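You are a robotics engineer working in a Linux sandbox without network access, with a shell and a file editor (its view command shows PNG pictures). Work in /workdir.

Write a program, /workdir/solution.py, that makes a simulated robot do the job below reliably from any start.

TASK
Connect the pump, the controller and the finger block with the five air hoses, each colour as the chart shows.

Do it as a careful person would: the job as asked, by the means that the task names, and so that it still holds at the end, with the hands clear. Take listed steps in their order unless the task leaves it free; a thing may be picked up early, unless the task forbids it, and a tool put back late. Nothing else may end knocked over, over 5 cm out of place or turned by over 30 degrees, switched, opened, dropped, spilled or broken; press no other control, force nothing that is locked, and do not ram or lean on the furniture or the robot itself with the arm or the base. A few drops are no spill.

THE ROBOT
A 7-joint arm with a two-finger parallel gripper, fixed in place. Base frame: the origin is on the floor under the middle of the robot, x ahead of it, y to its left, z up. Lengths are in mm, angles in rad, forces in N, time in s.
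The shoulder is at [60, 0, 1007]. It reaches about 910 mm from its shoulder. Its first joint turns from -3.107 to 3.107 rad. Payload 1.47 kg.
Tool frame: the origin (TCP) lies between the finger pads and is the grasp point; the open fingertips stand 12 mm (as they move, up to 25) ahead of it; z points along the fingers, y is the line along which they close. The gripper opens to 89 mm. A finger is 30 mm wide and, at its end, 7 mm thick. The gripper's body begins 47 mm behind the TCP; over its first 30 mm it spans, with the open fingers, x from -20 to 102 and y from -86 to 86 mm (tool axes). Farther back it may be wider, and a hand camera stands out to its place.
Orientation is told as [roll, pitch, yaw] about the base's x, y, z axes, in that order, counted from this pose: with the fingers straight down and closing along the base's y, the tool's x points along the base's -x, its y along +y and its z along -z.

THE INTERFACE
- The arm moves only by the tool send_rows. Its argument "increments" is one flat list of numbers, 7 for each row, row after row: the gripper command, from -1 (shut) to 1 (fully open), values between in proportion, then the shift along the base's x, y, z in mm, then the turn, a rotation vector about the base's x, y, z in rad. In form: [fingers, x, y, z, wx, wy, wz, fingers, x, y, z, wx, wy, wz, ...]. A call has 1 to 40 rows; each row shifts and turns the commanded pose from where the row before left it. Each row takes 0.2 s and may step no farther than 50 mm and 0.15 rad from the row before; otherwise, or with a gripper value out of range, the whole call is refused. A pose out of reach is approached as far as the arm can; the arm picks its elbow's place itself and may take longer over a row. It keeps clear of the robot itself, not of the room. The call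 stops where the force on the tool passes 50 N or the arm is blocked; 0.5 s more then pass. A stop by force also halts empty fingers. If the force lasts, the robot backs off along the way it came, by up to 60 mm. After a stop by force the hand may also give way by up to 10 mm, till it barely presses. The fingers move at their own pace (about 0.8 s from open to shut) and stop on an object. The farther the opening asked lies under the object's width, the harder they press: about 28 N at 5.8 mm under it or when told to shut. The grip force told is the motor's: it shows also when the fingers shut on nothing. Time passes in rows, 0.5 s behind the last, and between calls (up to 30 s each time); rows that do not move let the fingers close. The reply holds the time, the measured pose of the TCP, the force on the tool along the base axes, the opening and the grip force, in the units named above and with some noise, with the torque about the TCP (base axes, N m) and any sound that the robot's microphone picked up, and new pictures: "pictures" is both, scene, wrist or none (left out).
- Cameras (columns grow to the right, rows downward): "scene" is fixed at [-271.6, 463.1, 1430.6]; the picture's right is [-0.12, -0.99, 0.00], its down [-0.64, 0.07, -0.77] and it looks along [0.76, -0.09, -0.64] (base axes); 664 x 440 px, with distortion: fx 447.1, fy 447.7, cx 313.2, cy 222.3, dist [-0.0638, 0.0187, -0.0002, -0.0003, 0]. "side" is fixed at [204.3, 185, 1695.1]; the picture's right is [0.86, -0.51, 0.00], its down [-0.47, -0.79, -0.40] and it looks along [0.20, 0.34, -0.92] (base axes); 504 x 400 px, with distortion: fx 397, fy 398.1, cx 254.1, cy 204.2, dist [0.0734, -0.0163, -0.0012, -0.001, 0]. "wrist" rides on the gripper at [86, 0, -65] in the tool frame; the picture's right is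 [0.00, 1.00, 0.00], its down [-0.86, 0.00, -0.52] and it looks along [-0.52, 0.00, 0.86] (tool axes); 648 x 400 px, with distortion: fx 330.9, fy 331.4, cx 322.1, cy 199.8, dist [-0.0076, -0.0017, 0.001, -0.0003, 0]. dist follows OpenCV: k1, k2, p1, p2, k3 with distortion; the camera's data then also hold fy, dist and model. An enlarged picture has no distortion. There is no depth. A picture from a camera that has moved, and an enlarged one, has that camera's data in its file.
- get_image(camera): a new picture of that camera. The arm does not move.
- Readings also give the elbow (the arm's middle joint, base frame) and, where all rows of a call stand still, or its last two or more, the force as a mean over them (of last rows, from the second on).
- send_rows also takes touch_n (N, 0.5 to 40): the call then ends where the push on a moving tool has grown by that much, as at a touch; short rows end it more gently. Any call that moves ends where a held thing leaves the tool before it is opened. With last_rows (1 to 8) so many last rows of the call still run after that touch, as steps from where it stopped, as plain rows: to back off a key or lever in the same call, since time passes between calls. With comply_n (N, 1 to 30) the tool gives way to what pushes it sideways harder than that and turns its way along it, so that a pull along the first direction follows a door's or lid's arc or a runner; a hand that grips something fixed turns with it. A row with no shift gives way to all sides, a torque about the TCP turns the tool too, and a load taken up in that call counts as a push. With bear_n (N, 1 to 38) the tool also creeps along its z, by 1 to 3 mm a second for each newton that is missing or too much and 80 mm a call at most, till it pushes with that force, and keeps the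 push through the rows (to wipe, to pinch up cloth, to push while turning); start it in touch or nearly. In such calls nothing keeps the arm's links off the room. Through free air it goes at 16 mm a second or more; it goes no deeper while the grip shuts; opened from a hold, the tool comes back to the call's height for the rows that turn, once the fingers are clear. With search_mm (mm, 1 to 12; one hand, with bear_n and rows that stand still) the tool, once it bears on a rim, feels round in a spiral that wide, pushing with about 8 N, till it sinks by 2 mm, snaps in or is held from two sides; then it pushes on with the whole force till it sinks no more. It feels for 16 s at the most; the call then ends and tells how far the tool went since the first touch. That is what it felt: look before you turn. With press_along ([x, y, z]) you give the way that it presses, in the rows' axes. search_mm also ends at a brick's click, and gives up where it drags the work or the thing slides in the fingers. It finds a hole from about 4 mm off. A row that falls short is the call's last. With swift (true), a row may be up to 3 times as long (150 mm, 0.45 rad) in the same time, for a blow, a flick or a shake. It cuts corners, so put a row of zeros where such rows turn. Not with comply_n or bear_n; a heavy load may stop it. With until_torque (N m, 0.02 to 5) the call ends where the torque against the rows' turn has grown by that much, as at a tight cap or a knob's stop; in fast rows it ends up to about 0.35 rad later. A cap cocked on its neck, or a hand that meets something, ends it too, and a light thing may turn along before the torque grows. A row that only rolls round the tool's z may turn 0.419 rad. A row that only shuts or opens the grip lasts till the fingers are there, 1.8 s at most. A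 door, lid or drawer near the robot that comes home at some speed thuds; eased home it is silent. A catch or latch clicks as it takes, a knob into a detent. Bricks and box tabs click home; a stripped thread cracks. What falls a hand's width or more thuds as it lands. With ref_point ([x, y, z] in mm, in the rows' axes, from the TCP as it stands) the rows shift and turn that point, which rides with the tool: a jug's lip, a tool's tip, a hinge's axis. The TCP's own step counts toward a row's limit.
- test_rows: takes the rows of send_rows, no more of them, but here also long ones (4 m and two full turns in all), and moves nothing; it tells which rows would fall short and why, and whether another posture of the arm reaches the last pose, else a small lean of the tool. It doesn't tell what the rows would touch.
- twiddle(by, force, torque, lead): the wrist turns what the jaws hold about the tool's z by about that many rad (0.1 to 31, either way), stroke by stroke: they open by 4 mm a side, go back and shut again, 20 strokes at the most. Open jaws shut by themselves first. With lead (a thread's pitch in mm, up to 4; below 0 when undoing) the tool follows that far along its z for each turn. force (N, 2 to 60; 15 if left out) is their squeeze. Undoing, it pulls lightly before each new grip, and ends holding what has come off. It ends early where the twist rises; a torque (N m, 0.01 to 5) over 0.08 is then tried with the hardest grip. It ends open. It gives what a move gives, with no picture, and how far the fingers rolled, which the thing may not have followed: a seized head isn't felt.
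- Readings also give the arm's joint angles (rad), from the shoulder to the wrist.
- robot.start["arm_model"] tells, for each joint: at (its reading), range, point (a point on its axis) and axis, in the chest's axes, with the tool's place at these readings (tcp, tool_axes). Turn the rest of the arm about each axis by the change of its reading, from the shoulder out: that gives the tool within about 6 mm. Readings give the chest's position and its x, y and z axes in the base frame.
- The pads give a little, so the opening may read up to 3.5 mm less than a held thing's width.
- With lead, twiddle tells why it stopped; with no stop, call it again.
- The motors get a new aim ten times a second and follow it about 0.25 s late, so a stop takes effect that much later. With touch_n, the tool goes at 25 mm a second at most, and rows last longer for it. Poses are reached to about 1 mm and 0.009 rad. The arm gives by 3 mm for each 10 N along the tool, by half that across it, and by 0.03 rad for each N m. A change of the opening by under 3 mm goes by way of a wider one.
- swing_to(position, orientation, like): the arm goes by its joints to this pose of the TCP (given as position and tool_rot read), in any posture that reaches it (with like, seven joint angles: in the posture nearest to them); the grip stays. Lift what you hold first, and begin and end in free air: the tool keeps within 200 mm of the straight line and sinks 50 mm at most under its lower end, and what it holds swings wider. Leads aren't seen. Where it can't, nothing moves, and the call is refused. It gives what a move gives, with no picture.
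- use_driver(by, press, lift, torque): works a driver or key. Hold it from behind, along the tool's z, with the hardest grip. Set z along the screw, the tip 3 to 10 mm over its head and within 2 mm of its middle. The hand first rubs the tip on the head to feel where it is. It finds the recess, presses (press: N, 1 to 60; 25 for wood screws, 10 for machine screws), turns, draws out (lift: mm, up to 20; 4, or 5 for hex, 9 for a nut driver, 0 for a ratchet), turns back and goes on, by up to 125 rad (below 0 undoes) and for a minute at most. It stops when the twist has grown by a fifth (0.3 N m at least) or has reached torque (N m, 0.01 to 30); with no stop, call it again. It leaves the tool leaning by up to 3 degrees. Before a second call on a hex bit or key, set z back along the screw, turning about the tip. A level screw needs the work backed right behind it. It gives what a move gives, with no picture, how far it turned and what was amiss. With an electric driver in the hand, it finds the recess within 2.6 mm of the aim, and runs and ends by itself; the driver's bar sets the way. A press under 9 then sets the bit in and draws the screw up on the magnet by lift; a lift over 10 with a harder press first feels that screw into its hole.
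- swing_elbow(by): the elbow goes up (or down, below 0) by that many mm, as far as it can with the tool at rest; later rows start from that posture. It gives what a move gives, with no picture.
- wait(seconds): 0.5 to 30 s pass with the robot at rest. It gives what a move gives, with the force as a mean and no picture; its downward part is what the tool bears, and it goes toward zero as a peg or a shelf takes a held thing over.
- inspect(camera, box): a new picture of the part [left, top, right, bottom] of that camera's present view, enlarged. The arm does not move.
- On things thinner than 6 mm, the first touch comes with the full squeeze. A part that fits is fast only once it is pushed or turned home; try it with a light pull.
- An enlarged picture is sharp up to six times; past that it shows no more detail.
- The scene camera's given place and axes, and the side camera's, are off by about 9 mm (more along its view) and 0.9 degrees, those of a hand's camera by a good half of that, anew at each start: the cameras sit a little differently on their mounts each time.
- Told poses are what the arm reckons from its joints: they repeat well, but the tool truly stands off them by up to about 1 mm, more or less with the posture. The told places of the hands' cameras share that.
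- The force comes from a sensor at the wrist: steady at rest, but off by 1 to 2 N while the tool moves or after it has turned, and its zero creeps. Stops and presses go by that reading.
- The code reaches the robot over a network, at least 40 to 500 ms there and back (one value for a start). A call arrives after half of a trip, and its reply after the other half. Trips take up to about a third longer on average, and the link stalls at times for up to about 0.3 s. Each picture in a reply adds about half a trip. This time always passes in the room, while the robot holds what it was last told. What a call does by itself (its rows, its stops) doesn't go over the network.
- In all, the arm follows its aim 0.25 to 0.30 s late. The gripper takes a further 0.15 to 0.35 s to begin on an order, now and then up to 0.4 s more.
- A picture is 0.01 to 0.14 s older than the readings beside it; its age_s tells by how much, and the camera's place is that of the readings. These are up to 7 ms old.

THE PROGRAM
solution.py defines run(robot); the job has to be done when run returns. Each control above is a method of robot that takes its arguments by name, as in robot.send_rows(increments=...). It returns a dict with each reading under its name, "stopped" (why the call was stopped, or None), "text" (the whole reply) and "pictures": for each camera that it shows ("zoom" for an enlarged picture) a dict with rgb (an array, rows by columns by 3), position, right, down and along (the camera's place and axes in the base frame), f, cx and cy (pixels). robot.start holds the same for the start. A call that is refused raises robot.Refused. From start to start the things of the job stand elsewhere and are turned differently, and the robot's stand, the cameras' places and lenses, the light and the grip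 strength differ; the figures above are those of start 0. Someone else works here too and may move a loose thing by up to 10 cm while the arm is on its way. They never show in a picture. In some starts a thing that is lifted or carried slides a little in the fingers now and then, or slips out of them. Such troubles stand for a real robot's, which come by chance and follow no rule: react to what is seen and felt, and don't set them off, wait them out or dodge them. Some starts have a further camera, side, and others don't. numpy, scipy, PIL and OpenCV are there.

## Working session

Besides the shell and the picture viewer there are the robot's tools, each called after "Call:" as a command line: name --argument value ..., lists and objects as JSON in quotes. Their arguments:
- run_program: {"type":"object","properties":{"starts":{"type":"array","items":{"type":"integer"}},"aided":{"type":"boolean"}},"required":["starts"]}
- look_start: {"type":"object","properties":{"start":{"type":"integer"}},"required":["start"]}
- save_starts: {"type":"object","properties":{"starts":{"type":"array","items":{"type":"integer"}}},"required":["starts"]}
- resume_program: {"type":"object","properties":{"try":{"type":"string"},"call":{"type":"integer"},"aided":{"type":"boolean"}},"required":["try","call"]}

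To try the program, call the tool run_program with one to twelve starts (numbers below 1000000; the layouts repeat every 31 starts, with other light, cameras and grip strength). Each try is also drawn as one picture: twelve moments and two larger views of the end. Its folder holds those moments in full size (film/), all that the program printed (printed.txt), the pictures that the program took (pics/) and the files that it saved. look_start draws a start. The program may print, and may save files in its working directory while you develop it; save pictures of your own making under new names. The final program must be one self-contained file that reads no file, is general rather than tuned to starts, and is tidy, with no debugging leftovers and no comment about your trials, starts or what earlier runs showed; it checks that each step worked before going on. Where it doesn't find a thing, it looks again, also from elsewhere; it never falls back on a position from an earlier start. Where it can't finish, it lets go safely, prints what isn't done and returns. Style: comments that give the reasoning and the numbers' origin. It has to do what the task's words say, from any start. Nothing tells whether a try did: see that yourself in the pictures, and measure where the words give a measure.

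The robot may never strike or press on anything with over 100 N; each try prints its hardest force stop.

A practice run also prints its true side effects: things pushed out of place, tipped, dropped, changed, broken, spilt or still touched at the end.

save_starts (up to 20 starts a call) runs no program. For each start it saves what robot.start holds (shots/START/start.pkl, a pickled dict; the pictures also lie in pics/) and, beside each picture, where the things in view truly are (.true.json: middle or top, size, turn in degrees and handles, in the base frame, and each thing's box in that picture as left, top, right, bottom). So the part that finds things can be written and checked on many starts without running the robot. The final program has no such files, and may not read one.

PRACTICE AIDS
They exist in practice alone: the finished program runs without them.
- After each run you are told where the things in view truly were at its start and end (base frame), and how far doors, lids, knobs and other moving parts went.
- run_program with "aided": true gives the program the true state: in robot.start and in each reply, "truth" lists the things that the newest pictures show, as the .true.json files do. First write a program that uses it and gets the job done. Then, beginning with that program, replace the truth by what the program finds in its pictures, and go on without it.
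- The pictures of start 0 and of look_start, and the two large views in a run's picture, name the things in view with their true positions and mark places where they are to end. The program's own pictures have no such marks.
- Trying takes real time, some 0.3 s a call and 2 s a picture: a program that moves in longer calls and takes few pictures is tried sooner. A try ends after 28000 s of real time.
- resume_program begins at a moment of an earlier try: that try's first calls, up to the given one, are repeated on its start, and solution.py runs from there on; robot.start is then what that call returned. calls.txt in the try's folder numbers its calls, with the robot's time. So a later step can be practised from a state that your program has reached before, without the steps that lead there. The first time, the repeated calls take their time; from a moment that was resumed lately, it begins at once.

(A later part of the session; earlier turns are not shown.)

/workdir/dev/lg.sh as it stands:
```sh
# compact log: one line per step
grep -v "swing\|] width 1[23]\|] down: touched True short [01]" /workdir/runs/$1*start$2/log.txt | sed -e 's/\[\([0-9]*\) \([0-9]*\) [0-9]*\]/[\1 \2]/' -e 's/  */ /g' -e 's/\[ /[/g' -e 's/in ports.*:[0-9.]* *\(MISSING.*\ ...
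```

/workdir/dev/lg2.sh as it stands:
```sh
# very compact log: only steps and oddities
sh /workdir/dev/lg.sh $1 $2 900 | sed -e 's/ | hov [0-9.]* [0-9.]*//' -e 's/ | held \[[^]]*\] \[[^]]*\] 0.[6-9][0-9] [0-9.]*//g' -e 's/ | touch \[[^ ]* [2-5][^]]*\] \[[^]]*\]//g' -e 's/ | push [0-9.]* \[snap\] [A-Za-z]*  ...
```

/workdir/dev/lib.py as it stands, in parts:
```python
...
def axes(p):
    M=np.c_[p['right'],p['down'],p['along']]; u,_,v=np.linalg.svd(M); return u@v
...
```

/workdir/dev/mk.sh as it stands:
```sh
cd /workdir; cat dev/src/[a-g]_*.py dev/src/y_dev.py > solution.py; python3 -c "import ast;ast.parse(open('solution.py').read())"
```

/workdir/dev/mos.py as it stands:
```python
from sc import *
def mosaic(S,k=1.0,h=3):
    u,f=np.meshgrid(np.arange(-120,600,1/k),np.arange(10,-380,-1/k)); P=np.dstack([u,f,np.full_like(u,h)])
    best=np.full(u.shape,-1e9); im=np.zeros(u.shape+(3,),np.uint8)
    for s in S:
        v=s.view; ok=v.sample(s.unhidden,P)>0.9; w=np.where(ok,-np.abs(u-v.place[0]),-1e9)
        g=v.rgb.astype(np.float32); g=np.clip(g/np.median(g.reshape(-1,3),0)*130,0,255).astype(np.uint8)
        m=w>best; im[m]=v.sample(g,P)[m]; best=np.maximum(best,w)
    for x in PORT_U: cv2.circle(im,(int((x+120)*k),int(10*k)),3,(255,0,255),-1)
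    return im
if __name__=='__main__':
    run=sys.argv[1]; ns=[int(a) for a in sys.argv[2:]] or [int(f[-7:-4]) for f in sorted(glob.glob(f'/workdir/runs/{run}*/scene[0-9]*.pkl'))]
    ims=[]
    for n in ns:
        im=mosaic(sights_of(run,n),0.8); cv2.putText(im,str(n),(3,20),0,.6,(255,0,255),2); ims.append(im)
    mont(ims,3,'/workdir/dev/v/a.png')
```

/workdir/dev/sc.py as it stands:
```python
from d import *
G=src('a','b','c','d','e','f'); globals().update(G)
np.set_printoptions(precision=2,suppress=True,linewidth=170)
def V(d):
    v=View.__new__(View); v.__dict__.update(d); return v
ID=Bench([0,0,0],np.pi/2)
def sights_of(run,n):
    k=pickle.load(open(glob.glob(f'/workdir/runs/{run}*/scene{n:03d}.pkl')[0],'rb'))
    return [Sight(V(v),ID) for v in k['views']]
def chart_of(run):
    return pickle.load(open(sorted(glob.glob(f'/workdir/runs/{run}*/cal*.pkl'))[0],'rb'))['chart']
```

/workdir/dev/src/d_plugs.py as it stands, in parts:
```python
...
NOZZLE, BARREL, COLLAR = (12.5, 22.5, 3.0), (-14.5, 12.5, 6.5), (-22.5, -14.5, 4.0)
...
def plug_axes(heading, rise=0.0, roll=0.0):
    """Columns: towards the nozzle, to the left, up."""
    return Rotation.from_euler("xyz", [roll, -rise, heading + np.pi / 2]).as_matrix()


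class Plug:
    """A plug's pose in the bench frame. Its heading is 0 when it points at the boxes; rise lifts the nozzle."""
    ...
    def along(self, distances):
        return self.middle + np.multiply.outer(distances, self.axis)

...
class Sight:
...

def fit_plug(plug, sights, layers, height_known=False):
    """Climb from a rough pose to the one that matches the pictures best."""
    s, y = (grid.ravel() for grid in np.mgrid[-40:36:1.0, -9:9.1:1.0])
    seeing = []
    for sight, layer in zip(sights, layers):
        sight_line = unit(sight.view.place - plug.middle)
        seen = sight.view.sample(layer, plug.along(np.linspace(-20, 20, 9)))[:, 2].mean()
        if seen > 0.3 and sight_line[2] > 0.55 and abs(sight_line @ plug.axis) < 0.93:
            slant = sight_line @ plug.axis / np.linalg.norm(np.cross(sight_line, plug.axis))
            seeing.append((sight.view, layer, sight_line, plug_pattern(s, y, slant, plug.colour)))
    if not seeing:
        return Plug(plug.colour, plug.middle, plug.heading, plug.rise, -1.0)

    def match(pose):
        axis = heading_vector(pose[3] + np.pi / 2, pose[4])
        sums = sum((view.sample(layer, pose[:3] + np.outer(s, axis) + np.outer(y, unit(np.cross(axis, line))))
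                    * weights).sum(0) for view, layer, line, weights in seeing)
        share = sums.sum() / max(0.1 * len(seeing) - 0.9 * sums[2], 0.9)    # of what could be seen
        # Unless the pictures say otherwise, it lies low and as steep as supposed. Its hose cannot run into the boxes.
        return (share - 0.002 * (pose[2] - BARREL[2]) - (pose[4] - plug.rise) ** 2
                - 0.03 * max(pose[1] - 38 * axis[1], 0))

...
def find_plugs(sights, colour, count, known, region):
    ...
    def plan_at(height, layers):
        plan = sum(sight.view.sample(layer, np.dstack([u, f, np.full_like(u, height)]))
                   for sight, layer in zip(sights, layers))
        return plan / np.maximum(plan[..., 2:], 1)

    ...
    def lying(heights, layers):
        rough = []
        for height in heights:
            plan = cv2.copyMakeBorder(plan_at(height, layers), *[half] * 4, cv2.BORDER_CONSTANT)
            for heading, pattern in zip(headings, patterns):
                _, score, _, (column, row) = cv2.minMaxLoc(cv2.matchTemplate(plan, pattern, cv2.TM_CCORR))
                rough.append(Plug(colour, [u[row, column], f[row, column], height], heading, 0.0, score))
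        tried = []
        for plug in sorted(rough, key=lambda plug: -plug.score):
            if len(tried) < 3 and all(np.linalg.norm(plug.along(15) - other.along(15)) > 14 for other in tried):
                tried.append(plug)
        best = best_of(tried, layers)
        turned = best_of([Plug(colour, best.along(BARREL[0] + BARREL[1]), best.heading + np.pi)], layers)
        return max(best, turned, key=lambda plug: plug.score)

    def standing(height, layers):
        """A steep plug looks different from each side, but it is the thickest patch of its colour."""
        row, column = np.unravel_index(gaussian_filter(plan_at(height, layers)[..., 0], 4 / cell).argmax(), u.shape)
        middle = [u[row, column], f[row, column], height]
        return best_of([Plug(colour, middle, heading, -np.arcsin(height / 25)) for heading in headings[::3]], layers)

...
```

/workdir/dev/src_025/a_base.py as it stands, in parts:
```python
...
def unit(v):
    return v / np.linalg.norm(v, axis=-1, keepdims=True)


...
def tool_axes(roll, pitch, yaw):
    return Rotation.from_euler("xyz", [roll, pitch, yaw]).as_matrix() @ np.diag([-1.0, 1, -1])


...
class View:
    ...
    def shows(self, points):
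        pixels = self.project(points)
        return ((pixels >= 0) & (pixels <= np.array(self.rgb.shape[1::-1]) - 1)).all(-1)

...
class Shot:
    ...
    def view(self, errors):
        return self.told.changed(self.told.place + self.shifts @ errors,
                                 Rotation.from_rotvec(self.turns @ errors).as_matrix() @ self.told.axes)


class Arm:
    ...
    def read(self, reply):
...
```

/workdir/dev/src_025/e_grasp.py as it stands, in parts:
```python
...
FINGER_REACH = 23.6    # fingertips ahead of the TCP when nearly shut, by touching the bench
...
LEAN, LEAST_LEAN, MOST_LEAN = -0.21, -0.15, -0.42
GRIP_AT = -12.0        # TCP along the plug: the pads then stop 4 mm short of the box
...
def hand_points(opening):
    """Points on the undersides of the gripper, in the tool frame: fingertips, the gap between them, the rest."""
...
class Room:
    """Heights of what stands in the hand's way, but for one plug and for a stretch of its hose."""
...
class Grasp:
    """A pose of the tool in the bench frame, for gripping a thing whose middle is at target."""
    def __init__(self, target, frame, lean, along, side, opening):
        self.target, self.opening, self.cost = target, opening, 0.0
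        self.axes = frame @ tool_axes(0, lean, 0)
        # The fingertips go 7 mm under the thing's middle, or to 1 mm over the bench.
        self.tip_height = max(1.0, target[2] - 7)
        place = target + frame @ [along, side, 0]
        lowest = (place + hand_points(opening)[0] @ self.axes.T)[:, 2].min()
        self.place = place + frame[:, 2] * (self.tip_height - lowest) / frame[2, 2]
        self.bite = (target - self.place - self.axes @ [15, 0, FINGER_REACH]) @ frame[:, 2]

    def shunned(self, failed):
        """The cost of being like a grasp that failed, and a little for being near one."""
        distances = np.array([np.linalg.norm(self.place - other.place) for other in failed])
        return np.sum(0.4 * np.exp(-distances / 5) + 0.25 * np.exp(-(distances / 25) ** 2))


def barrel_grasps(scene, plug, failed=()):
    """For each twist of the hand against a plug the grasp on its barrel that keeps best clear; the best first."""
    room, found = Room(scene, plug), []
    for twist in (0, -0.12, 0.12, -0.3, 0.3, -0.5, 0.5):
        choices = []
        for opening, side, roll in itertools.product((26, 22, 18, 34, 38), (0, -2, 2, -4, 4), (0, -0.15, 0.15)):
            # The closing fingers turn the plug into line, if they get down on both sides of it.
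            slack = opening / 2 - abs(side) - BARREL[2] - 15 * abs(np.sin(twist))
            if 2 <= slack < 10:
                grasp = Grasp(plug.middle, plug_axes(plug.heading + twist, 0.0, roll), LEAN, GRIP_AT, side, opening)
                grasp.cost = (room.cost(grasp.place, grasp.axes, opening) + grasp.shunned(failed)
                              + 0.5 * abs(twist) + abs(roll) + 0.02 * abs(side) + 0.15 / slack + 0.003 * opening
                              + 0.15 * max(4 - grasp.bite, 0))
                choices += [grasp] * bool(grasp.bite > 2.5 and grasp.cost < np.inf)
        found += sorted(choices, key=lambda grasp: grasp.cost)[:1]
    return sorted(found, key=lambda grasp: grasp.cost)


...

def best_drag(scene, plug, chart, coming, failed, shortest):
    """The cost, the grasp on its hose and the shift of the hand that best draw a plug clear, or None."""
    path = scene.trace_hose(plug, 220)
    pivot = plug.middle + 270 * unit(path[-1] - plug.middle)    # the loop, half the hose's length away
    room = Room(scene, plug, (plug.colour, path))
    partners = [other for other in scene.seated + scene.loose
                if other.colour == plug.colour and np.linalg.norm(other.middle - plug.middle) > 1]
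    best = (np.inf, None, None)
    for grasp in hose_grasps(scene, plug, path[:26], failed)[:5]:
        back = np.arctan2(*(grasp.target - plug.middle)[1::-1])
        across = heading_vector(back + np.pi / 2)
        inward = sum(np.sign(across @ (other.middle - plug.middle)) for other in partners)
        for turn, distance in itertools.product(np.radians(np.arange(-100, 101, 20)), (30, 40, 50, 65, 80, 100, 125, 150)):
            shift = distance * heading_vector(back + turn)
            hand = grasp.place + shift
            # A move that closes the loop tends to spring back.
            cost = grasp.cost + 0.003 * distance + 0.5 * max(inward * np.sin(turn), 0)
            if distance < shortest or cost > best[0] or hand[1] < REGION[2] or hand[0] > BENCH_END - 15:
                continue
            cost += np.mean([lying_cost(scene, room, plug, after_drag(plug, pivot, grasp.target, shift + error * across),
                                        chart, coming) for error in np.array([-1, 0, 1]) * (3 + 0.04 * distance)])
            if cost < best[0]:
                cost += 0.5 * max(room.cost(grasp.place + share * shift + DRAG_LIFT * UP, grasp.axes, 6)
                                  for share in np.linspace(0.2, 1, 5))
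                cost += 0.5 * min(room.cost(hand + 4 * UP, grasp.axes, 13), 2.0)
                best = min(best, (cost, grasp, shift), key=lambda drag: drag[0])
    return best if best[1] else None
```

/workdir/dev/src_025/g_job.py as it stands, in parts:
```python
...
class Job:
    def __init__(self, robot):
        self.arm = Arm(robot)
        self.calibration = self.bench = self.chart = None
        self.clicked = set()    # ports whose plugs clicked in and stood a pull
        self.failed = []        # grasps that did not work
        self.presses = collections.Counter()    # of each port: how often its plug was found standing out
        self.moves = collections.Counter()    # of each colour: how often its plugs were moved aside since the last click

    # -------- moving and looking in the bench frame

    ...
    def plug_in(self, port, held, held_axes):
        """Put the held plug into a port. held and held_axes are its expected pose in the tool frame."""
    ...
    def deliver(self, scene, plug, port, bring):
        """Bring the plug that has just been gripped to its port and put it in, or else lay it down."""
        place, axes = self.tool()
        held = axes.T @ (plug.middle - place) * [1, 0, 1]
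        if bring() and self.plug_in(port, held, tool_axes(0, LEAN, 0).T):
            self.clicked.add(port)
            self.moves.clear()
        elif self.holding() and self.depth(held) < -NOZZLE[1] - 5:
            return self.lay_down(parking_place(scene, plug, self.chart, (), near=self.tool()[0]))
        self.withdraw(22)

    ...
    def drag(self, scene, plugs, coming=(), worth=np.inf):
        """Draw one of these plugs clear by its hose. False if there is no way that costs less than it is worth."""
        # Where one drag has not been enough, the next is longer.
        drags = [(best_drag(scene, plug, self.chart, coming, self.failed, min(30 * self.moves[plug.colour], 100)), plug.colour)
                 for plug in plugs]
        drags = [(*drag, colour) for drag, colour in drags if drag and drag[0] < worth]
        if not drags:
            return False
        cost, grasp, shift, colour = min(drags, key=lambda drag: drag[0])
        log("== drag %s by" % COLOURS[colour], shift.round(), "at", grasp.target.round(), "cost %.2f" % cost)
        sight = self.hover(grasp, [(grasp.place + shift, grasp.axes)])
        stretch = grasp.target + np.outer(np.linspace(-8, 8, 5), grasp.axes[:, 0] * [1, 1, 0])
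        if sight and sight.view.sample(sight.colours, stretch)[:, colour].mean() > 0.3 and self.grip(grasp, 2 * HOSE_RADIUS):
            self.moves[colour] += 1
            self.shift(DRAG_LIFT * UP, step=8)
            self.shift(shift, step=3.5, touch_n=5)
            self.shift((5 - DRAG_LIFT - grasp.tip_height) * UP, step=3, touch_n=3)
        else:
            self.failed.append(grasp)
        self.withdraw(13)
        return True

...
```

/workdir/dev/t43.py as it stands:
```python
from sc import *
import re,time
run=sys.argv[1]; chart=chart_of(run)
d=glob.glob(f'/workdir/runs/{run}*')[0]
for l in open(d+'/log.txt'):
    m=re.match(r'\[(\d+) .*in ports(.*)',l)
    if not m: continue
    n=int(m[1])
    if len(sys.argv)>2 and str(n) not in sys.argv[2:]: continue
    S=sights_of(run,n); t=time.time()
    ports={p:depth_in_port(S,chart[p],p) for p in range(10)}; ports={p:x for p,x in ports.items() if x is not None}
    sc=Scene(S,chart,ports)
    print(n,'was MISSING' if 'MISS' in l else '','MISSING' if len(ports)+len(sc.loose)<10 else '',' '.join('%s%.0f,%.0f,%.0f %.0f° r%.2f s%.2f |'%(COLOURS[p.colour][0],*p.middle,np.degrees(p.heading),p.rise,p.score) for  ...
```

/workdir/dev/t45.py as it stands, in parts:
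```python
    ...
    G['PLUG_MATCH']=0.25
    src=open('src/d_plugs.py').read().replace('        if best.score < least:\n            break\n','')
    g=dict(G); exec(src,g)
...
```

```bash
cd /workdir/dev; python3 - <<'E'
p='src/e_grasp.py'; s=open(p).read()
a=s.index("        # The fingertips go 7 mm under the thing's middle"); b=s.index("    def shunned")
s=s[:a]+'''        place, up = target + frame @ [along, side, 0], frame[:, 2]
        bite = (target - place - self.axes @ [15, 0, FINGER_REACH]) @ up
        lowest = (place + hand_points(opening)[0] @ self.axes.T)[:, 2].min()
        # The fingertips go 7 mm under the thing's middle, or to 1 mm over the bench.
        lift = max(bite - 7, (1 - lowest) / up[2])
        self.place, self.bite, self.tip_height = place + lift * up, bite - lift, lowest + lift * up[2]

'''+s[b:]
s=s.replace("""    room, found = Room(scene, plug), []
    for twist""","""    room, found = Room(scene, plug), []
    pitch = plug.rise - np.clip(plug.rise, -0.1, 0.04)    # so much tilt the hand's lean can make up for at the port
    for twist""")
s=s.replace("plug_axes(plug.heading + twist, 0.0, roll)","plug_axes(plug.heading + twist, pitch, roll)")
s=s.replace("""def best_drag(scene, plug, chart, coming, failed, shortest):
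    \"\"\"The cost, the grasp on its hose and the shift of the hand that best draw a plug clear, or None.\"\"\"
""","""def best_drag(scene, plug, chart, coming, failed, tried):
    \"\"\"The cost, the grasp on its hose and the shift of the hand that best draw a plug clear, or None.

    After shifts that were tried and have not been enough, the next is longer and by choice goes another way.
    \"\"\"
    shortest = min(30 + 35 * len(tried), 100)
""")
s=s.replace("""            cost = grasp.cost + 0.003 * distance + 0.5 * max(inward * np.sin(turn), 0)
""","""            cost = (grasp.cost + 0.003 * distance + 0.5 * max(inward * np.sin(turn), 0)
                    + sum(min(old @ old / distance ** 2, 1) * 0.7 * max(unit(old) @ unit(shift), 0) ** 8 for old in tried))
""")
open(p,'w').write(s)
p='src/g_job.py'; s=open(p).read()
s=s.replace("""        # Where one drag has not been enough, the next is longer.
        drags = [(best_drag(scene, plug, self.chart, coming, self.failed, min(30 * self.moves[plug.colour], 100)), plug.colour)
""","""        drags = [(best_drag(scene, plug, self.chart, coming, self.failed, self.drags[plug.colour]), plug.colour)
""")
s=s.replace("""            self.moves[colour] += 1
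""","""            self.moves[colour] += 1
            self.drags[colour].append(shift)
""")
s=s.replace("""since the last click
""","""since the last click
        self.drags = collections.defaultdict(list)    # of each colour: its hose's drags since a plug of it went in
""",1)
s=s.replace("""            self.moves.clear()
""","""            self.moves.clear()
            self.drags[plug.colour].clear()
""")
s=s.replace("""        if bring() and self.plug_in(port, held, tool_axes(0, LEAN, 0).T):""","""        lean = np.arcsin(-axes[:, 2] @ plug.axis)
        if bring() and self.plug_in(port, held, tool_axes(0, lean, 0).T):""")
open(p,'w').write(s)
E
python3 - <<'E'
import sys; sys.path.insert(0,'/workdir/dev')
from sc import *
for rise in (0,-0.1,-0.4,-0.75,0.15):
    pl=Plug(2,[100,-100,6.5+13*abs(rise)],0.4,rise); pitch=rise-np.clip(rise,-0.1,0.04)
    g=Grasp(pl.middle,plug_axes(0.4,pitch),LEAN,GRIP_AT,0,22)
    lean=np.arcsin(-g.axes[:,2]@pl.axis); H=tool_axes(0,lean,0).T
    print(rise,g.place,round(g.bite,1),round(g.tip_height,1),'lean',round(lean,2),'held',g.axes.T@(pl.middle-g.place),'level',round(np.arcsin(-H[2,0]),2),np.abs(H-g.axes.T@pl.axes).max().round(3))
E
cat v/r1.txt v/r2.txt
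```

```text
0 [ 104.67 -111.05   27.21] 5.5 1.0 lean -0.21 held [-7.42  0.   22.76] level -0.21 0.0
-0.1 [ 104.67 -111.05   27.21] 6.8 1.0 lean -0.31 held [-7.69  0.   21.48] level -0.31 0.0
-0.4 [ 102.25 -105.33   33.6 ] 7.0 8.7 lean -0.31 held [-7.73 -0.   21.29] level -0.31 0.0
-0.75 [ 99.19 -98.09  38.8 ] 7.0 11.1 lean -0.31 held [-7.73  0.   21.29] level -0.31 0.0
0.15 [ 105.55 -113.12   28.12] 5.1 1.0 lean -0.17 held [-7.33 -0.   23.15] level -0.17 0.0
```

```bash
cd /workdir/dev; sleep 560; cat v/r1.txt v/r2.txt; pgrep -f t46.py
```

```text
017_start102 16 scenes
017_start97 180    OLD []
017_start97 17 scenes
017_start99 12 scenes
019_start100 14 scenes
019_start101 15 scenes
019_start103 12 scenes
019_start104 89 was MISSING  w-224,-305,6 -93° r0.00 s0.26 | OLD []
019_start104 95 was MISSING MISSING  OLD []
019_start104 114   w-224,-305,6 -93° r0.00 s0.26 | OLD ['w,300,-59,20']
019_start104 13 scenes
019_start96 20 scenes
019_start98 53   g238,-49,9 43° r-0.21 s0.46 | OLD ['g,238,-48,43']
019_start98 150   y109,-8,13 37° r-0.50 s0.70 | OLD ['y,103,-6,52']
019_start98 12 scenes
023_start105 287  MISSING  OLD []
023_start105 469 was MISSING MISSING  OLD []
023_start105 475 was MISSING MISSING  OLD []
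023_start105 488 was MISSING MISSING  OLD []
023_start105 494 was MISSING MISSING  OLD []
023_start105 60 scenes
023_start106 12 scenes
023_start107 13 scenes
023_start108 14 scenes
023_start109 137  MISSING  OLD []
023_start109 335 was MISSING  w-272,-143,6 -91° r0.00 s0.31 | OLD []
023_start109 341 was MISSING MISSING  OLD []
023_start109 24 scenes
023_start110 274 was MISSING MISSING  OLD []
023_start110 16 scenes
023_start111 16 scenes
023_start112 12 scenes
025_start113 61 was MISSING MISSING  OLD []
025_start113 15 scenes
025_start115 57   g292,-91,10 31° r-0.26 s0.50 | OLD ['g,291,-91,31']
025_start115 14 scenes
6876
```

```bash
cd /workdir/dev; python3 t45.py 019_start104 4 89 114; cp v/a.png v/b.png;  python3 t45.py 023_start109 4 335 137; python3 -c "
import cv2,numpy as np
cv2.imwrite('v/a.png',np.vstack([cv2.imread('v/b.png'),cv2.imread('v/a.png')]))"; grep -A3 "^\[137 \|^\[335 " ../runs/023_start109/log.txt | cut -c1-200; cat v/r2.txt | tail -5
```

```text
89 [(array([-223.8, -305.4,    6.5]), np.float64(-1.62), np.float64(0.0), np.float64(0.26))] [-1.0, -1.0, -1.0, 0.26]
114 [(array([-223.7, -305.4,    6.5]), np.float64(-1.63), np.float64(0.0), np.float64(0.26))] [-1.0, -1.0, -1.0, 0.26]
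335 [(array([-271.5, -142.8,    6.5]), np.float64(-1.59), np.float64(0.0), np.float64(0.31))] [-1.0, -1.0, -1.0, 0.31]
137 [(array([-278.1, -143.2,    6.5]), np.float64(-1.57), np.float64(0.0), np.float64(0.15))] [-1.0, -1.0, -1.0, 0.16]
[137 366 519] in ports 1:12.0 2:11.5 B:12.5 C:12.5 
[137 366 519] r165,-103,8°:0.11 r119,-110,8°:0.10 w343,-149,-24°:inf w334,-135,-36°^10:inf y-15,-73,12°:0.10 y30,-64,12°:0.11
[137 366 521] == drag white by [ 18. -24.   0.] at [ 312. -219.    2.] cost 0.42
[140 381 537] down: touched True short 0.6 bite 1.5 [ 0.2 -0.1  0.6]
[142 384 543] width 4.1
[149 399 583] swing [ 0.24  0.12  0.07  1.92 -0.1   1.28  2.71]
--
[335 870 1438] in ports AIR:12.5 VAC:9.0 P:11.5 V:10.0 1:12.0 2:11.5 A:11.5 B:12.5 C:13.0 MISSING 1
[341 884 1452] in ports AIR:13.0 VAC:8.5 P:11.5 V:9.5 1:12.0 2:12.0 A:11.5 B:13.0 C:13.0 MISSING 1
[341 884 1453] == drag white by [69. 72.  0.] at [ 410. -242.   10.] cost 1.64
[342 893 1458] swing [ 0.35 -0.37  0.12  2.48  0.12  1.04  1.44]
025_start116 247 was MISSING MISSING  OLD []
025_start116 19 scenes
025_start117 12 scenes
025_start118 182   g206,-88,9 59° r-0.21 s0.58 | OLD ['g,206,-89,63']
025_start118 16 scenes
```

View /workdir/dev/v/a.png

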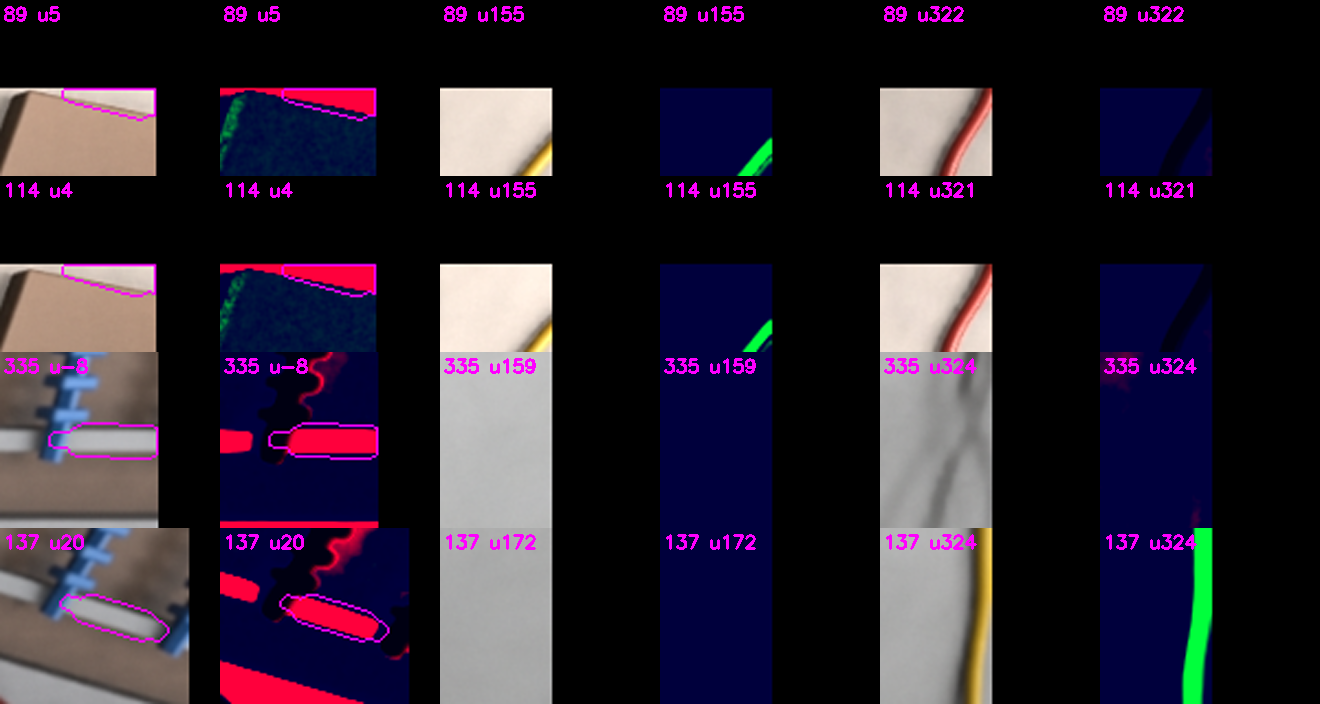

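```bash
cd /workdir/dev; python3 - <<'E'
p='src/d_plugs.py'; s=open(p).read()
s=s.replace("""def fit_plug(""","""def outlying(u):
    \"\"\"What a match loses for lying far beside the pump, where plugs seldom get and other things stand.\"\"\"
    return 0.002 * np.maximum(-100 - u, 0)


def fit_plug(""")
s=s.replace("""        if seen > 0.3 and sight_line[2] > 0.55 and abs(sight_line @ plug.axis) < 0.93:
""","""        if seen > 0.3 and sight_line[2] > 0.55 and sight.view.shows(plug.along([-30, 15])).all():
""")
s=s.replace("""        return (share - 0.002 * (pose[2] - BARREL[2]) - (pose[4] - plug.rise) ** 2
                - 0.03 * max(pose[1] - 38 * axis[1], 0))""","""        return (share - 0.002 * (pose[2] - BARREL[2]) - (pose[4] - plug.rise) ** 2
                - 0.03 * max(pose[1] - 38 * axis[1], 0) - outlying(pose[0]))""")
s=s.replace("cv2.minMaxLoc(cv2.matchTemplate(plan, pattern, cv2.TM_CCORR))","cv2.minMaxLoc(cv2.matchTemplate(plan, pattern, cv2.TM_CCORR) - outlying(u))")
s=s.replace("""        row, column = np.unravel_index(gaussian_filter(plan_at(height, layers)[..., 0], 4 / cell).argmax(), u.shape)
""","""        thickness = gaussian_filter(plan_at(height, layers)[..., 0], 4 / cell) - 3 * outlying(u)
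        row, column = np.unravel_index(thickness.argmax(), u.shape)
""")
open(p,'w').write(s)
E
python3 t43.py 019_start104 89 95 114; python3 t43.py 023_start109 137 335 341;  python3 t43.py 025_start114 130 146 184 190 259 390 420 436 458 513 548 609 665 747; python3 t43.py 023_start110 274;  python3 t43.py 025_start116 247;  python3 t43.py 025_start113 61
```

```text
89 was MISSING MISSING r140,-99,6 -9° r0.00 s0.68 | r95,-92,6 -8° r0.00 s0.67 | w364,-94,7 13° r-0.01 s0.66 | y-41,-43,6 -30° r0.00 s0.81 | y-1,-67,7 -30° r0.00 s0.79 | 4.8s
95 was MISSING MISSING r95,-92,6 -9° r0.00 s0.62 | r140,-99,6 -8° r0.00 s0.64 | w364,-94,7 13° r-0.03 s0.59 | y-41,-43,6 -30° r0.00 s0.81 | y-2,-66,6 -30° r0.00 s0.78 | 6.0s
114   r95,-92,6 -8° r0.00 s0.66 | r140,-99,6 -9° r0.00 s0.67 | w300,-59,7 20° r-0.03 s0.37 | y-41,-43,6 -30° r0.00 s0.81 | y-2,-67,6 -30° r0.00 s0.79 | 4.6s
137   r165,-103,6 8° r0.00 s0.67 | r119,-110,6 8° r0.00 s0.62 | w333,-135,9 -34° r-0.22 s0.43 | w342,-149,8 -22° r-0.06 s0.44 | y-15,-73,6 12° r0.00 s0.80 | y30,-64,6 12° r0.00 s0.78 | 5.4s
335 was MISSING MISSING  1.9s
341 was MISSING MISSING  3.0s
130 was MISSING MISSING g285,-20,10 -16° r-0.27 s0.44 | b487,-85,6 23° r0.00 s0.71 | b445,-104,7 23° r-0.03 s0.69 | w355,-4,9 -75° r0.06 s0.56 | 5.2s
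146 was MISSING MISSING g288,-20,10 -21° r-0.24 s0.54 | b445,-104,6 24° r0.00 s0.71 | b487,-86,6 24° r0.00 s0.72 | w354,-3,7 -73° r0.00 s0.61 | 5.5s
184 was MISSING MISSING b445,-104,6 24° r0.00 s0.73 | b487,-85,6 23° r0.00 s0.73 | w327,-7,7 -84° r0.01 s0.64 | 3.9s
190 was MISSING MISSING b487,-85,6 24° r0.00 s0.71 | b445,-104,7 23° r-0.01 s0.71 | w328,-7,7 -84° r0.00 s0.47 | 4.3s
259 was MISSING MISSING w330,-6,6 -83° r0.00 s0.59 | 3.3s
390 was MISSING MISSING w315,-10,7 -67° r0.00 s0.51 | 3.6s
420 was MISSING MISSING w328,-105,7 -79° r-0.01 s0.53 | 3.7s
436 was MISSING MISSING w302,-54,7 -57° r0.00 s0.49 | 3.7s
458 was MISSING MISSING  2.4s
513 was MISSING  g109,-57,11 13° r-0.35 s0.45 | 3.0s
548 was MISSING  g459,-85,15 -55° r-0.62 s0.35 | 2.9s
609 was MISSING MISSING  2.7s
665 was MISSING MISSING  2.6s
747 was MISSING  g460,-105,13 -54° r-0.50 s0.36 | 2.6s
274 was MISSING MISSING y-166,-62,14 41° r-0.04 s0.75 | y-117,-119,23 -24° r-1.24 s0.65 | 13.4s
247 was MISSING MISSING y-52,-116,6 63° r0.00 s0.69 | 3.4s
61 was MISSING  r138,-83,6 7° r0.00 s0.67 | r92,-88,6 7° r0.00 s0.67 | g183,-72,6 12° r0.00 s0.54 | g227,-62,6 9° r0.00 s0.52 | b362,-73,6 9° r0.00 s0.65 | b451,-49,7 -3° r-0.03 s0.63 | w249,-110,7 38° r0.00 s0.63 | y-44,-39,6 -18° r0.00 s0.82 | y-0,-54,7 -19° r0.03 s0.79 | 4.9s
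```

```bash
cd /workdir/dev; python3 - <<'E'
p='src/d_plugs.py'; s=open(p).read()
s=s.replace("""        if seen > 0.3 and sight_line[2] > 0.55 and sight.view.shows(plug.along([-30, 15])).all():
""","""        if (seen > 0.3 and sight_line[2] > 0.55 and abs(sight_line @ plug.axis) < 0.93
                and sight.view.shows(plug.along([-30, 15])).all()):
""")
open(p,'w').write(s)
E
python3 t43.py 025_start114 130 146 184 190 259 390 420 436 458 513 548 609 665 747; python3 t45.py 023_start110 1 274; cp v/a.png v/b.png; python3 mos.py 023_start110 274; python3 -c "
import cv2,numpy as np
a,b=cv2.imread('v/b.png'),cv2.imread('v/a.png'); w=max(a.shape[1],b.shape[1])
cv2.imwrite('v/a.png',np.vstack([np.pad(x,((0,0),(0,w-x.shape[1]),(0,0))) for x in (a,b)]))"
```

```text
130 was MISSING  g285,-20,10 -16° r-0.27 s0.44 | g117,-28,16 16° r-0.70 s0.47 | b487,-85,6 23° r0.00 s0.71 | b445,-104,7 23° r-0.03 s0.69 | w355,-4,9 -75° r0.06 s0.56 | 4.8s
146 was MISSING MISSING g288,-20,10 -21° r-0.24 s0.54 | b445,-104,6 24° r0.00 s0.71 | b487,-86,6 24° r0.00 s0.72 | w354,-3,7 -73° r0.00 s0.61 | 5.2s
184 was MISSING MISSING b445,-104,6 24° r0.00 s0.73 | b487,-85,6 23° r0.00 s0.73 | w327,-7,7 -84° r0.01 s0.64 | 3.8s
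190 was MISSING  g126,-25,16 10° r-0.71 s0.41 | b487,-85,6 24° r0.00 s0.71 | b445,-104,7 23° r-0.01 s0.71 | w328,-7,7 -84° r0.00 s0.47 | 4.0s
259 was MISSING MISSING w330,-6,6 -83° r0.00 s0.59 | 3.0s
390 was MISSING  g118,-26,19 19° r-0.76 s0.50 | w315,-10,7 -67° r0.00 s0.51 | 3.2s
420 was MISSING  g125,-22,17 8° r-0.80 s0.44 | w328,-105,7 -79° r-0.01 s0.53 | 3.4s
436 was MISSING  g123,-16,20 13° r-0.76 s0.39 | w302,-54,7 -57° r0.00 s0.49 | 3.6s
458 was MISSING  g120,-16,16 14° r-0.74 s0.29 | 2.3s
513 was MISSING  g109,-57,11 13° r-0.35 s0.45 | 2.7s
548 was MISSING  g459,-85,15 -54° r-0.62 s0.47 | 2.5s
609 was MISSING  g458,-83,15 -54° r-0.67 s0.37 | 2.3s
665 was MISSING MISSING  2.4s
747 was MISSING  g460,-105,13 -54° r-0.50 s0.36 | 2.4s
274 [(array([-123.2, -106.4,    6.5]), np.float64(-2.39), np.float64(0.0), np.float64(0.15))] [0.17, 0.17, 0.17, 0.17, 0.17, 0.17]
```

View /workdir/dev/v/a.png

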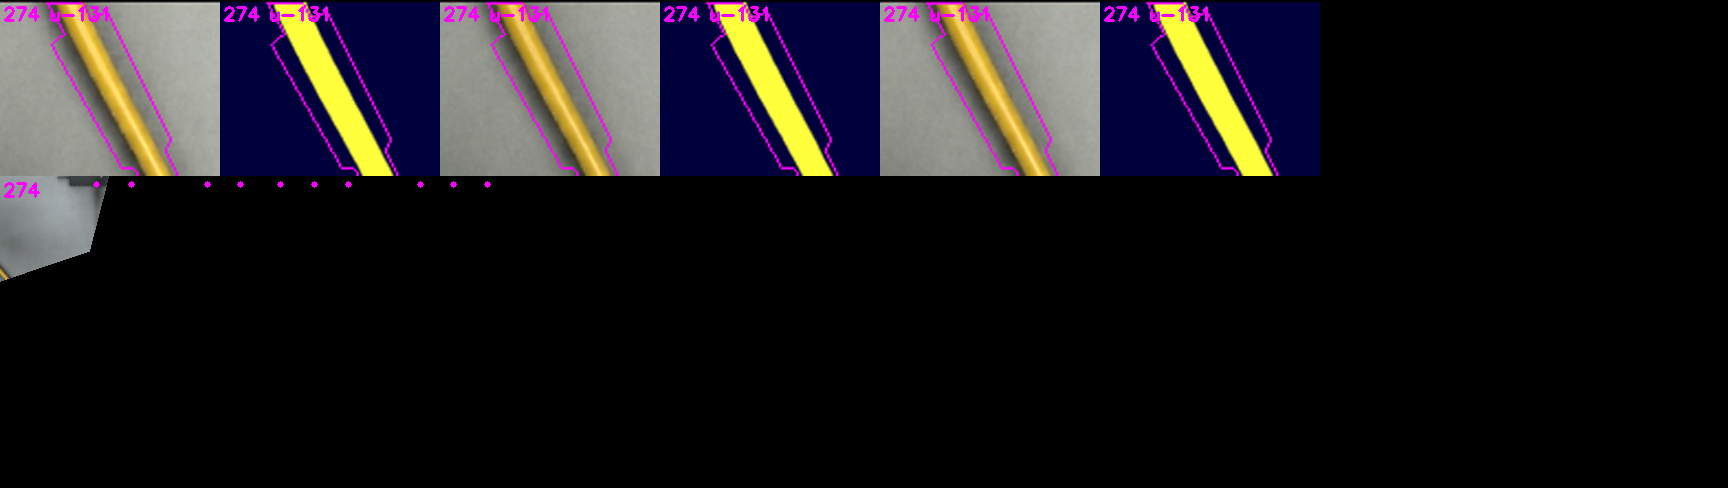

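```bash
cd /workdir; echo runs/025_start114 > dev/resume.txt; echo "[0,1,2,3,7]" > dev/clicked.txt; sh dev/mk.sh; python3 -c "import solution"; sed -n 128,132p runs/025_start114/calls.txt | cut -c1-150
```

```text
128 368.9 s send_rows
129 371.1 s send_rows
130 374.0 s send_rows
131 388.5 s swing_to
132 391.1 s send_rows
```

Call:
resume_program --try "025_start114" --call 130

```text
start 114: the program ran to its end; ended at 1212 s after 296 calls; force stops 1, the hardest at 55 N; side effects: none; picture: runs/026_start114/film.png
truly, at the start (base frame, mm): red air hose middle [326.0, -6.0, 745.0]; red hose plug middle [461.0, 55.0, 752.0], turned -75.0 degrees; red hose plug middle [457.0, -29.0, 747.0], turned -81.0 degrees; yellow air hose middle [394.0, 69.0, 743.0]; yellow hose plug middle [527.0, 100.0, 746.0], turned -84.0 degrees; yellow hose plug middle [532.0, 55.0, 746.0], turned -84.0 degrees; blue air hose middle [356.0, -299.0, 743.0]; blue hose plug middle [471.0, -223.0, 746.0], turned -66.0 degrees; blue hose plug middle [490.0, -265.0, 746.0], turned -66.0 degrees; green air hose middle [395.0, -18.0, 746.0]; green hose plug middle [533.0, 7.0, 746.0], turned -86.0 degrees; green hose plug middle [527.0, -62.0, 746.0], turned -101.0 degrees; white air hose middle [415.0, -93.0, 748.0]; white hose plug middle [550.0, -114.0, 746.0], turned -105.0 degrees; white hose plug middle [540.0, -146.0, 747.0], turned -106.0 degrees; vent riser middle [478.0, 450.0, 775.0], turned -90.0 degrees
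truly, at the end (base frame, mm): red air hose middle [488.0, 66.0, 784.0]; red hose plug middle [563.0, 221.0, 785.0], turned -84.0 degrees; red hose plug middle [562.0, 82.0, 785.0], turned -85.0 degrees; yellow air hose middle [432.0, 114.0, 762.0]; yellow hose plug middle [563.0, 178.0, 785.0], turned -90.0 degrees; yellow hose plug middle [563.0, 41.0, 784.0], turned -91.0 degrees; blue air hose middle [459.0, -94.0, 780.0]; blue hose plug middle [562.0, -9.0, 785.0], turned -88.0 degrees; blue hose plug middle [563.0, -224.0, 785.0], turned -91.0 degrees; green air hose middle [484.0, -119.0, 791.0]; green hose plug middle [563.0, -265.0, 785.0], turned 76.0 degrees; green hose plug middle [560.0, -52.0, 786.0], turned -89.0 degrees; white air hose middle [457.0, -70.0, 799.0]; white hose plug middle [557.0, -63.0, 746.0], turned -134.0 degrees; white hose plug middle [563.0, -182.0, 785.0], turned -92.0 degrees; vent riser middle [478.0, 450.0, 775.0], turned -90.0 degrees
Not done: no way was found to get the remaining plugs in. Not connected: 3
```

```bash
cd /workdir; sh dev/lg2.sh 026 114 all | cut -c1-220; grep -n "STOP" runs/026_start114/log.txt
```

```text
 | ports MISSING 1
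[12 408] g285,-20,-15°^10:0.47 g117,-28,17°^15:inf b487,-85,24°:0.11 b445,-104,23°:0.10 w355,-4,-73°:inf
[12 408] == drag green by [-36. -18. 0.] at [151. -74. 39.] cost 0.78 | width 4.3
[28 458] g279,-17,-45°:0.68 g77,-50,38°:0.11 b487,-86,24°:0.10 b445,-104,24°:0.10 w353,-4,-74°:inf
[28 458] == blue 445 -> 1 | touch [0.3 1.6 -0.1] [-0.1 0.3 0.3] OK
[50 516] g280,-17,-45°:1.15 g83,-44,30°:0.10 b484,-75,-50°:0.10 w355,-3,-75°:inf
[50 516] == blue 484 -> B OK
[68 566] g280,-17,-45°:0.98 g83,-44,30°:0.10 w355,-3,-75°:inf
[68 566] == green 83 -> C OK
[87 616] g406,-208,-102°:0.10 w358,0,-65°:inf
[87 616] == green 406 -> 2 OK
[107 672] w357,-1,-70°:inf
[107 672] == drag white by [-99. -11. 0.] at [218. -70. 10.] cost 3.50 | short 5.6 bite 7.0 [1.1 2.1 5.6]
[125 725] w356,-3,-75°:inf
[125 725] == drag white by [45. -66. 0.] at [216. -66. 10.] cost 3.40 | short 7.5 bite 7.0 [-0.7 1.3 7.5]
[137 758] w355,-3,-75°:inf
[137 758] == drag white by [45. -66. 0.] at [215. -66. 14.] cost 3.96 | width 4.3 | STOP stopped in row 4: the force on the tool passed its limit at 55 N (the readings are from after the stop)
72:[147 788 1695] STOP stopped in row 4: the force on the tool passed its limit at 55 N (the readings are from after the stop); the commanded pose is now the measured one
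```

```bash
cd /workdir; sed -n 30,200p runs/026_start114/log.txt | cut -c1-200; cd dev; python3 mos.py 026_start114 12 28 68 87 107 125 137 155 
```

```text
[60 550 1127] push: depth 11.5 [ -3.1 -11.3   1.8] ['snap'] False
[61 553 1132] pull 1.4 N, back -0.1
[68 566 1156] in ports AIR:13.0 VAC:11.0 P:12.0 V:12.0 1:11.5 A:12.5 B:12.0 
[68 566 1156] g280,-17,-45°:0.98 g83,-44,30°:0.10 w355,-3,-75°:inf
[68 566 1157] == green 83 -> C
[69 572 1166] hover [0. 0. 0.] 0.0 score 0.47 0.52
[71 579 1172] down: touched False short -0.7 bite 7.0 [ 0.6  1.2 -0.7]
[72 581 1176] width 13.0
[74 588 1223] held [ 0.77  0.45 -1.12] [ 0.    -0.038  0.008] 0.79 port [ 0.05  0.   -0.19] 0.92
[78 597 1249] aligned [-0.7 -2.9  0.2] level -0.27 touch [-0.3  4.  -0.1] [-2.  -3.9  0.9]
[79 599 1258] push: depth 11.7 [ -5.7 -13.6   3.4] ['snap'] False
[80 602 1264] pull 2.1 N, back -0.1
[87 616 1286] in ports AIR:13.0 VAC:11.5 P:13.0 V:11.5 1:12.0 A:13.0 B:12.0 C:13.0 
[87 616 1286] g406,-208,-102°:0.10 w358,0,-65°:inf
[87 616 1287] == green 406 -> 2
[88 625 1294] swing [-0.3  -0.4  -0.08  2.53 -0.29  0.99 -1.6 ]
[89 627 1298] hover [ 0.2 -0.3  0. ] 0.01 score 0.58 0.56
[91 634 1310] down: touched True short 0.5 bite 5.5 [-0.2  0.3  0.5]
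[93 637 1315] width 13.3
[95 644 1358] held [ 1.81  0.79 -0.56] [ 0.    -0.012  0.013] 0.81 port [-0.04  0.   -0.37] 0.93
[97 650 1378] aligned [-0.  -3.7  0.4] level -0.20 touch [-0.   3.7  0.2] [-0.6 -4.5  1.5]
[98 653 1391] push: depth 11.5 [-0.3 -1.4 -1.1] ['snap'] True
[99 655 1395] pull 3.0 N, back -0.0
[106 671 1416] swing [ 0.58  0.08 -0.08  1.97  0.11  1.27 -2.69]
[107 672 1422] in ports AIR:13.0 VAC:11.0 P:13.0 V:11.5 1:11.5 2:12.5 A:12.5 B:13.0 C:13.0 
[107 672 1422] w357,-1,-70°:inf
[107 672 1423] == drag white by [-99. -11.   0.] at [218. -70.  10.] cost 3.50
[110 686 1452] down: touched True short 5.6 bite 7.0 [1.1 2.1 5.6]
[113 694 1466] swing [ 0.85 -0.41 -1.19  2.19 -0.38  1.34 -2.98]
[118 706 1486] in ports AIR:13.0 VAC:9.0 P:12.0 V:10.0 1:11.5 2:13.0 A:12.0 B:13.0 C:13.0 
[118 706 1486] w356,-3,-72°:inf
[123 722 1508] swing [-1.57  0.39  1.28  1.88 -0.38  1.37 -2.99]
[125 725 1515] in ports AIR:13.0 VAC:12.0 P:12.5 V:11.5 1:11.0 2:12.5 A:12.0 B:12.5 C:13.0 
[125 725 1515] w356,-3,-75°:inf
[125 725 1516] == drag white by [ 45. -66.   0.] at [216. -66.  10.] cost 3.40
[128 738 1542] down: touched True short 7.5 bite 7.0 [-0.7  1.3  7.5]
[134 753 1570] swing [ 0.28 -0.07 -0.04  2.15  0.05  1.26 -2.92]
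[137 758 1580] in ports AIR:13.0 VAC:10.0 P:12.5 V:11.0 1:11.5 2:12.5 A:13.0 B:13.0 C:13.0 
[137 758 1580] w355,-3,-75°:inf
[137 758 1582] == drag white by [ 45. -66.   0.] at [215. -66.  14.] cost 3.96
[140 772 1607] down: touched False short -0.1 bite 7.0 [-0.2 -0.2 -0.1]
[141 774 1617] width 4.3
[147 788 1695] STOP stopped in row 4: the force on the tool passed its limit at 55 N (the readings are from after the stop); the commanded pose is now the measured one
[149 792 1701] swing [ 0.85 -0.41 -1.19  2.19 -0.38  1.34 -2.98]
[154 802 1718] in ports AIR:13.0 VAC:9.0 P:13.0 V:12.5 1:12.5 2:10.5 A:12.5 B:13.0 C:13.0 
[154 802 1718] w286,-16,-42°:inf
[159 819 1740] swing [-1.57  0.39  1.28  1.88 -0.38  1.37 -2.99]
[161 823 1746] in ports AIR:13.0 VAC:11.5 P:12.0 V:11.0 1:11.5 2:10.5 A:12.0 B:12.0 C:13.0 
[161 823 1746] w285,-17,-42°:inf
[165 835 1762] swing [ 0.28 -0.07 -0.04  2.15  0.05  1.26 -2.92]
[168 841 1773] in ports AIR:13.0 VAC:10.0 P:12.5 V:11.5 1:12.5 2:9.0 A:12.5 B:13.0 C:13.0 
[168 841 1774] w285,-18,-43°:inf
[174 857 1797] in ports AIR:13.0 VAC:8.0 P:13.0 V:10.5 1:13.0 2:10.5 A:12.0 B:13.0 C:13.0 
[174 857 1797] w285,-17,-42°:inf
[175 865 1804] swing [-1.46  0.63  1.1   1.55 -0.54  1.51 -2.99]
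[181 877 1825] in ports AIR:13.0 VAC:11.5 P:12.0 V:12.5 1:11.5 2:11.0 A:11.5 B:12.0 C:13.0 
[181 877 1825] w285,-17,-42°:inf
[185 889 1841] swing [ 1.19 -0.3  -1.16  2.18 -0.27  1.3  -2.97]
[188 898 1854] swing [-1.68  0.49  1.28  1.81 -0.46  1.42 -2.96]
[189 900 1857] in ports AIR:13.0 VAC:10.0 P:12.5 V:11.0 1:11.5 2:8.5 A:12.0 B:13.0 C:13.0 
[189 900 1857] w285,-18,-42°:inf
[192 910 1871] swing [ 0.88 -0.46 -0.91  2.33 -0.36  1.34 -2.96]
[196 918 1883] in ports AIR:13.0 VAC:7.5 P:13.0 V:10.0 1:12.0 2:10.5 A:11.5 B:13.0 C:13.0 
[196 918 1883] w285,-17,-42°:inf
[201 935 1902] swing [-1.57  0.39  1.28  1.88 -0.38  1.37 -2.99]
[203 939 1909] in ports AIR:13.0 VAC:11.5 P:12.0 V:12.5 1:12.0 2:11.0 A:11.5 B:12.5 C:13.0 
[203 939 1909] w285,-17,-42°:inf
[207 951 1925] swing [ 0.28 -0.07 -0.04  2.15  0.05  1.26 -2.92]
[210 957 1939] in ports AIR:13.0 VAC:10.0 P:13.0 V:11.0 1:12.0 2:9.5 A:12.5 B:13.0 C:13.0 
[210 957 1939] w285,-17,-42°:inf
[216 974 1965] in ports AIR:13.0 VAC:7.0 P:13.0 V:10.5 1:12.5 2:11.0 A:12.5 B:13.0 C:13.0 
[216 974 1965] w285,-17,-42°:inf
[217 981 1975] swing [-1.46  0.63  1.1   1.55 -0.54  1.51 -2.99]
[223 994 1996] in ports AIR:13.0 VAC:11.0 P:11.5 V:12.0 1:11.5 2:11.0 A:11.5 B:12.5 C:13.0 
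[223 994 1996] w285,-18,-42°:inf
[227 1008 2015] swing [ 1.19 -0.3  -1.16  2.18 -0.27  1.3  -2.97]
[230 1017 2027] swing [-1.68  0.49  1.28  1.81 -0.46  1.42 -2.96]
[231 1019 2034] in ports AIR:13.0 VAC:9.5 P:12.5 V:11.0 1:12.0 2:8.0 A:13.0 B:13.0 C:13.0 
[231 1019 2034] w285,-18,-42°:inf
[234 1032 2050] swing [ 0.88 -0.46 -0.91  2.33 -0.36  1.34 -2.96]
[238 1040 2065] in ports AIR:13.0 VAC:7.5 P:12.5 V:10.5 1:13.0 2:10.5 A:12.0 B:13.0 C:13.0 
[238 1040 2065] w285,-18,-42°:inf
[243 1057 2087] swing [-1.57  0.39  1.28  1.88 -0.38  1.37 -2.99]
[245 1061 2096] in ports AIR:13.0 VAC:11.5 P:11.5 V:11.0 1:12.0 2:11.0 A:12.0 B:12.5 C:13.0 
[245 1061 2096] w286,-18,-43°:inf
[249 1073 2115] swing [ 0.28 -0.07 -0.04  2.15  0.05  1.26 -2.92]
[252 1078 2128] in ports AIR:13.0 VAC:10.0 P:12.5 V:11.0 1:12.0 2:8.5 A:13.0 B:13.0 C:13.0 
[252 1078 2128] w285,-18,-43°:inf
[258 1095 2156] in ports AIR:13.0 VAC:8.0 P:12.5 V:10.5 1:12.5 2:10.0 A:12.0 B:13.0 C:13.0 
[258 1095 2156] w285,-17,-42°:inf
[259 1103 2174] swing [-1.46  0.63  1.1   1.55 -0.54  1.51 -2.99]
[265 1116 2212] in ports AIR:13.0 VAC:11.0 P:11.5 V:13.0 1:11.5 2:11.0 A:11.5 B:12.5 C:13.0 
[265 1116 2212] w285,-18,-42°:inf
[269 1131 2237] swing [ 1.19 -0.3  -1.16  2.18 -0.27  1.3  -2.97]
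[272 1140 2253] swing [-1.68  0.49  1.28  1.81 -0.46  1.42 -2.96]
[273 1142 2260] in ports AIR:13.0 VAC:10.0 P:13.0 V:11.5 1:11.5 2:8.5 A:13.0 B:12.5 C:13.0 
[273 1142 2260] w285,-18,-42°:inf
[276 1155 2279] swing [ 0.88 -0.46 -0.91  2.33 -0.36  1.34 -2.96]
[280 1164 2299] in ports AIR:13.0 VAC:8.0 P:13.0 V:10.0 1:12.5 2:13.0 A:12.0 B:13.0 C:13.0 
[280 1164 2300] w285,-17,-42°:inf
[285 1182 2321] swing [-1.57  0.39  1.28  1.88 -0.38  1.37 -2.99]
[287 1186 2328] in ports AIR:13.0 VAC:11.0 P:11.5 V:12.5 1:12.0 2:10.5 A:12.0 B:12.0 C:13.0 
[287 1186 2328] w285,-17,-42°:inf
[291 1198 2343] swing [ 0.28 -0.07 -0.04  2.15  0.05  1.26 -2.92]
[294 1204 2356] in ports AIR:13.0 VAC:10.5 P:12.5 V:11.0 1:12.0 2:8.0 A:13.0 B:12.5 C:13.0 
[294 1204 2356] w286,-18,-42°:inf
[296 1212 2362] endTraceback (most recent call last):
  File "/workdir/dev/mos.py", line 15, in <module>
    im=mosaic(sights_of(run,n),0.8); cv2.putText(im,str(n),(3,20),0,.6,(255,0,255),2); ims.append(im)
              ~~~~~~~~~^^^^^^^
  File "/workdir/dev/sc.py", line 8, in sights_of
    k=pickle.load(open(glob.glob(f'/workdir/runs/{run}*/scene{n:03d}.pkl')[0],'rb'))
                       ~~~~~~~~~~~~~~~~~~~~~~~~~~~~~~~~~~~~~~~~~~~~~~~~~~~^^^
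IndexError: list index out of range
```

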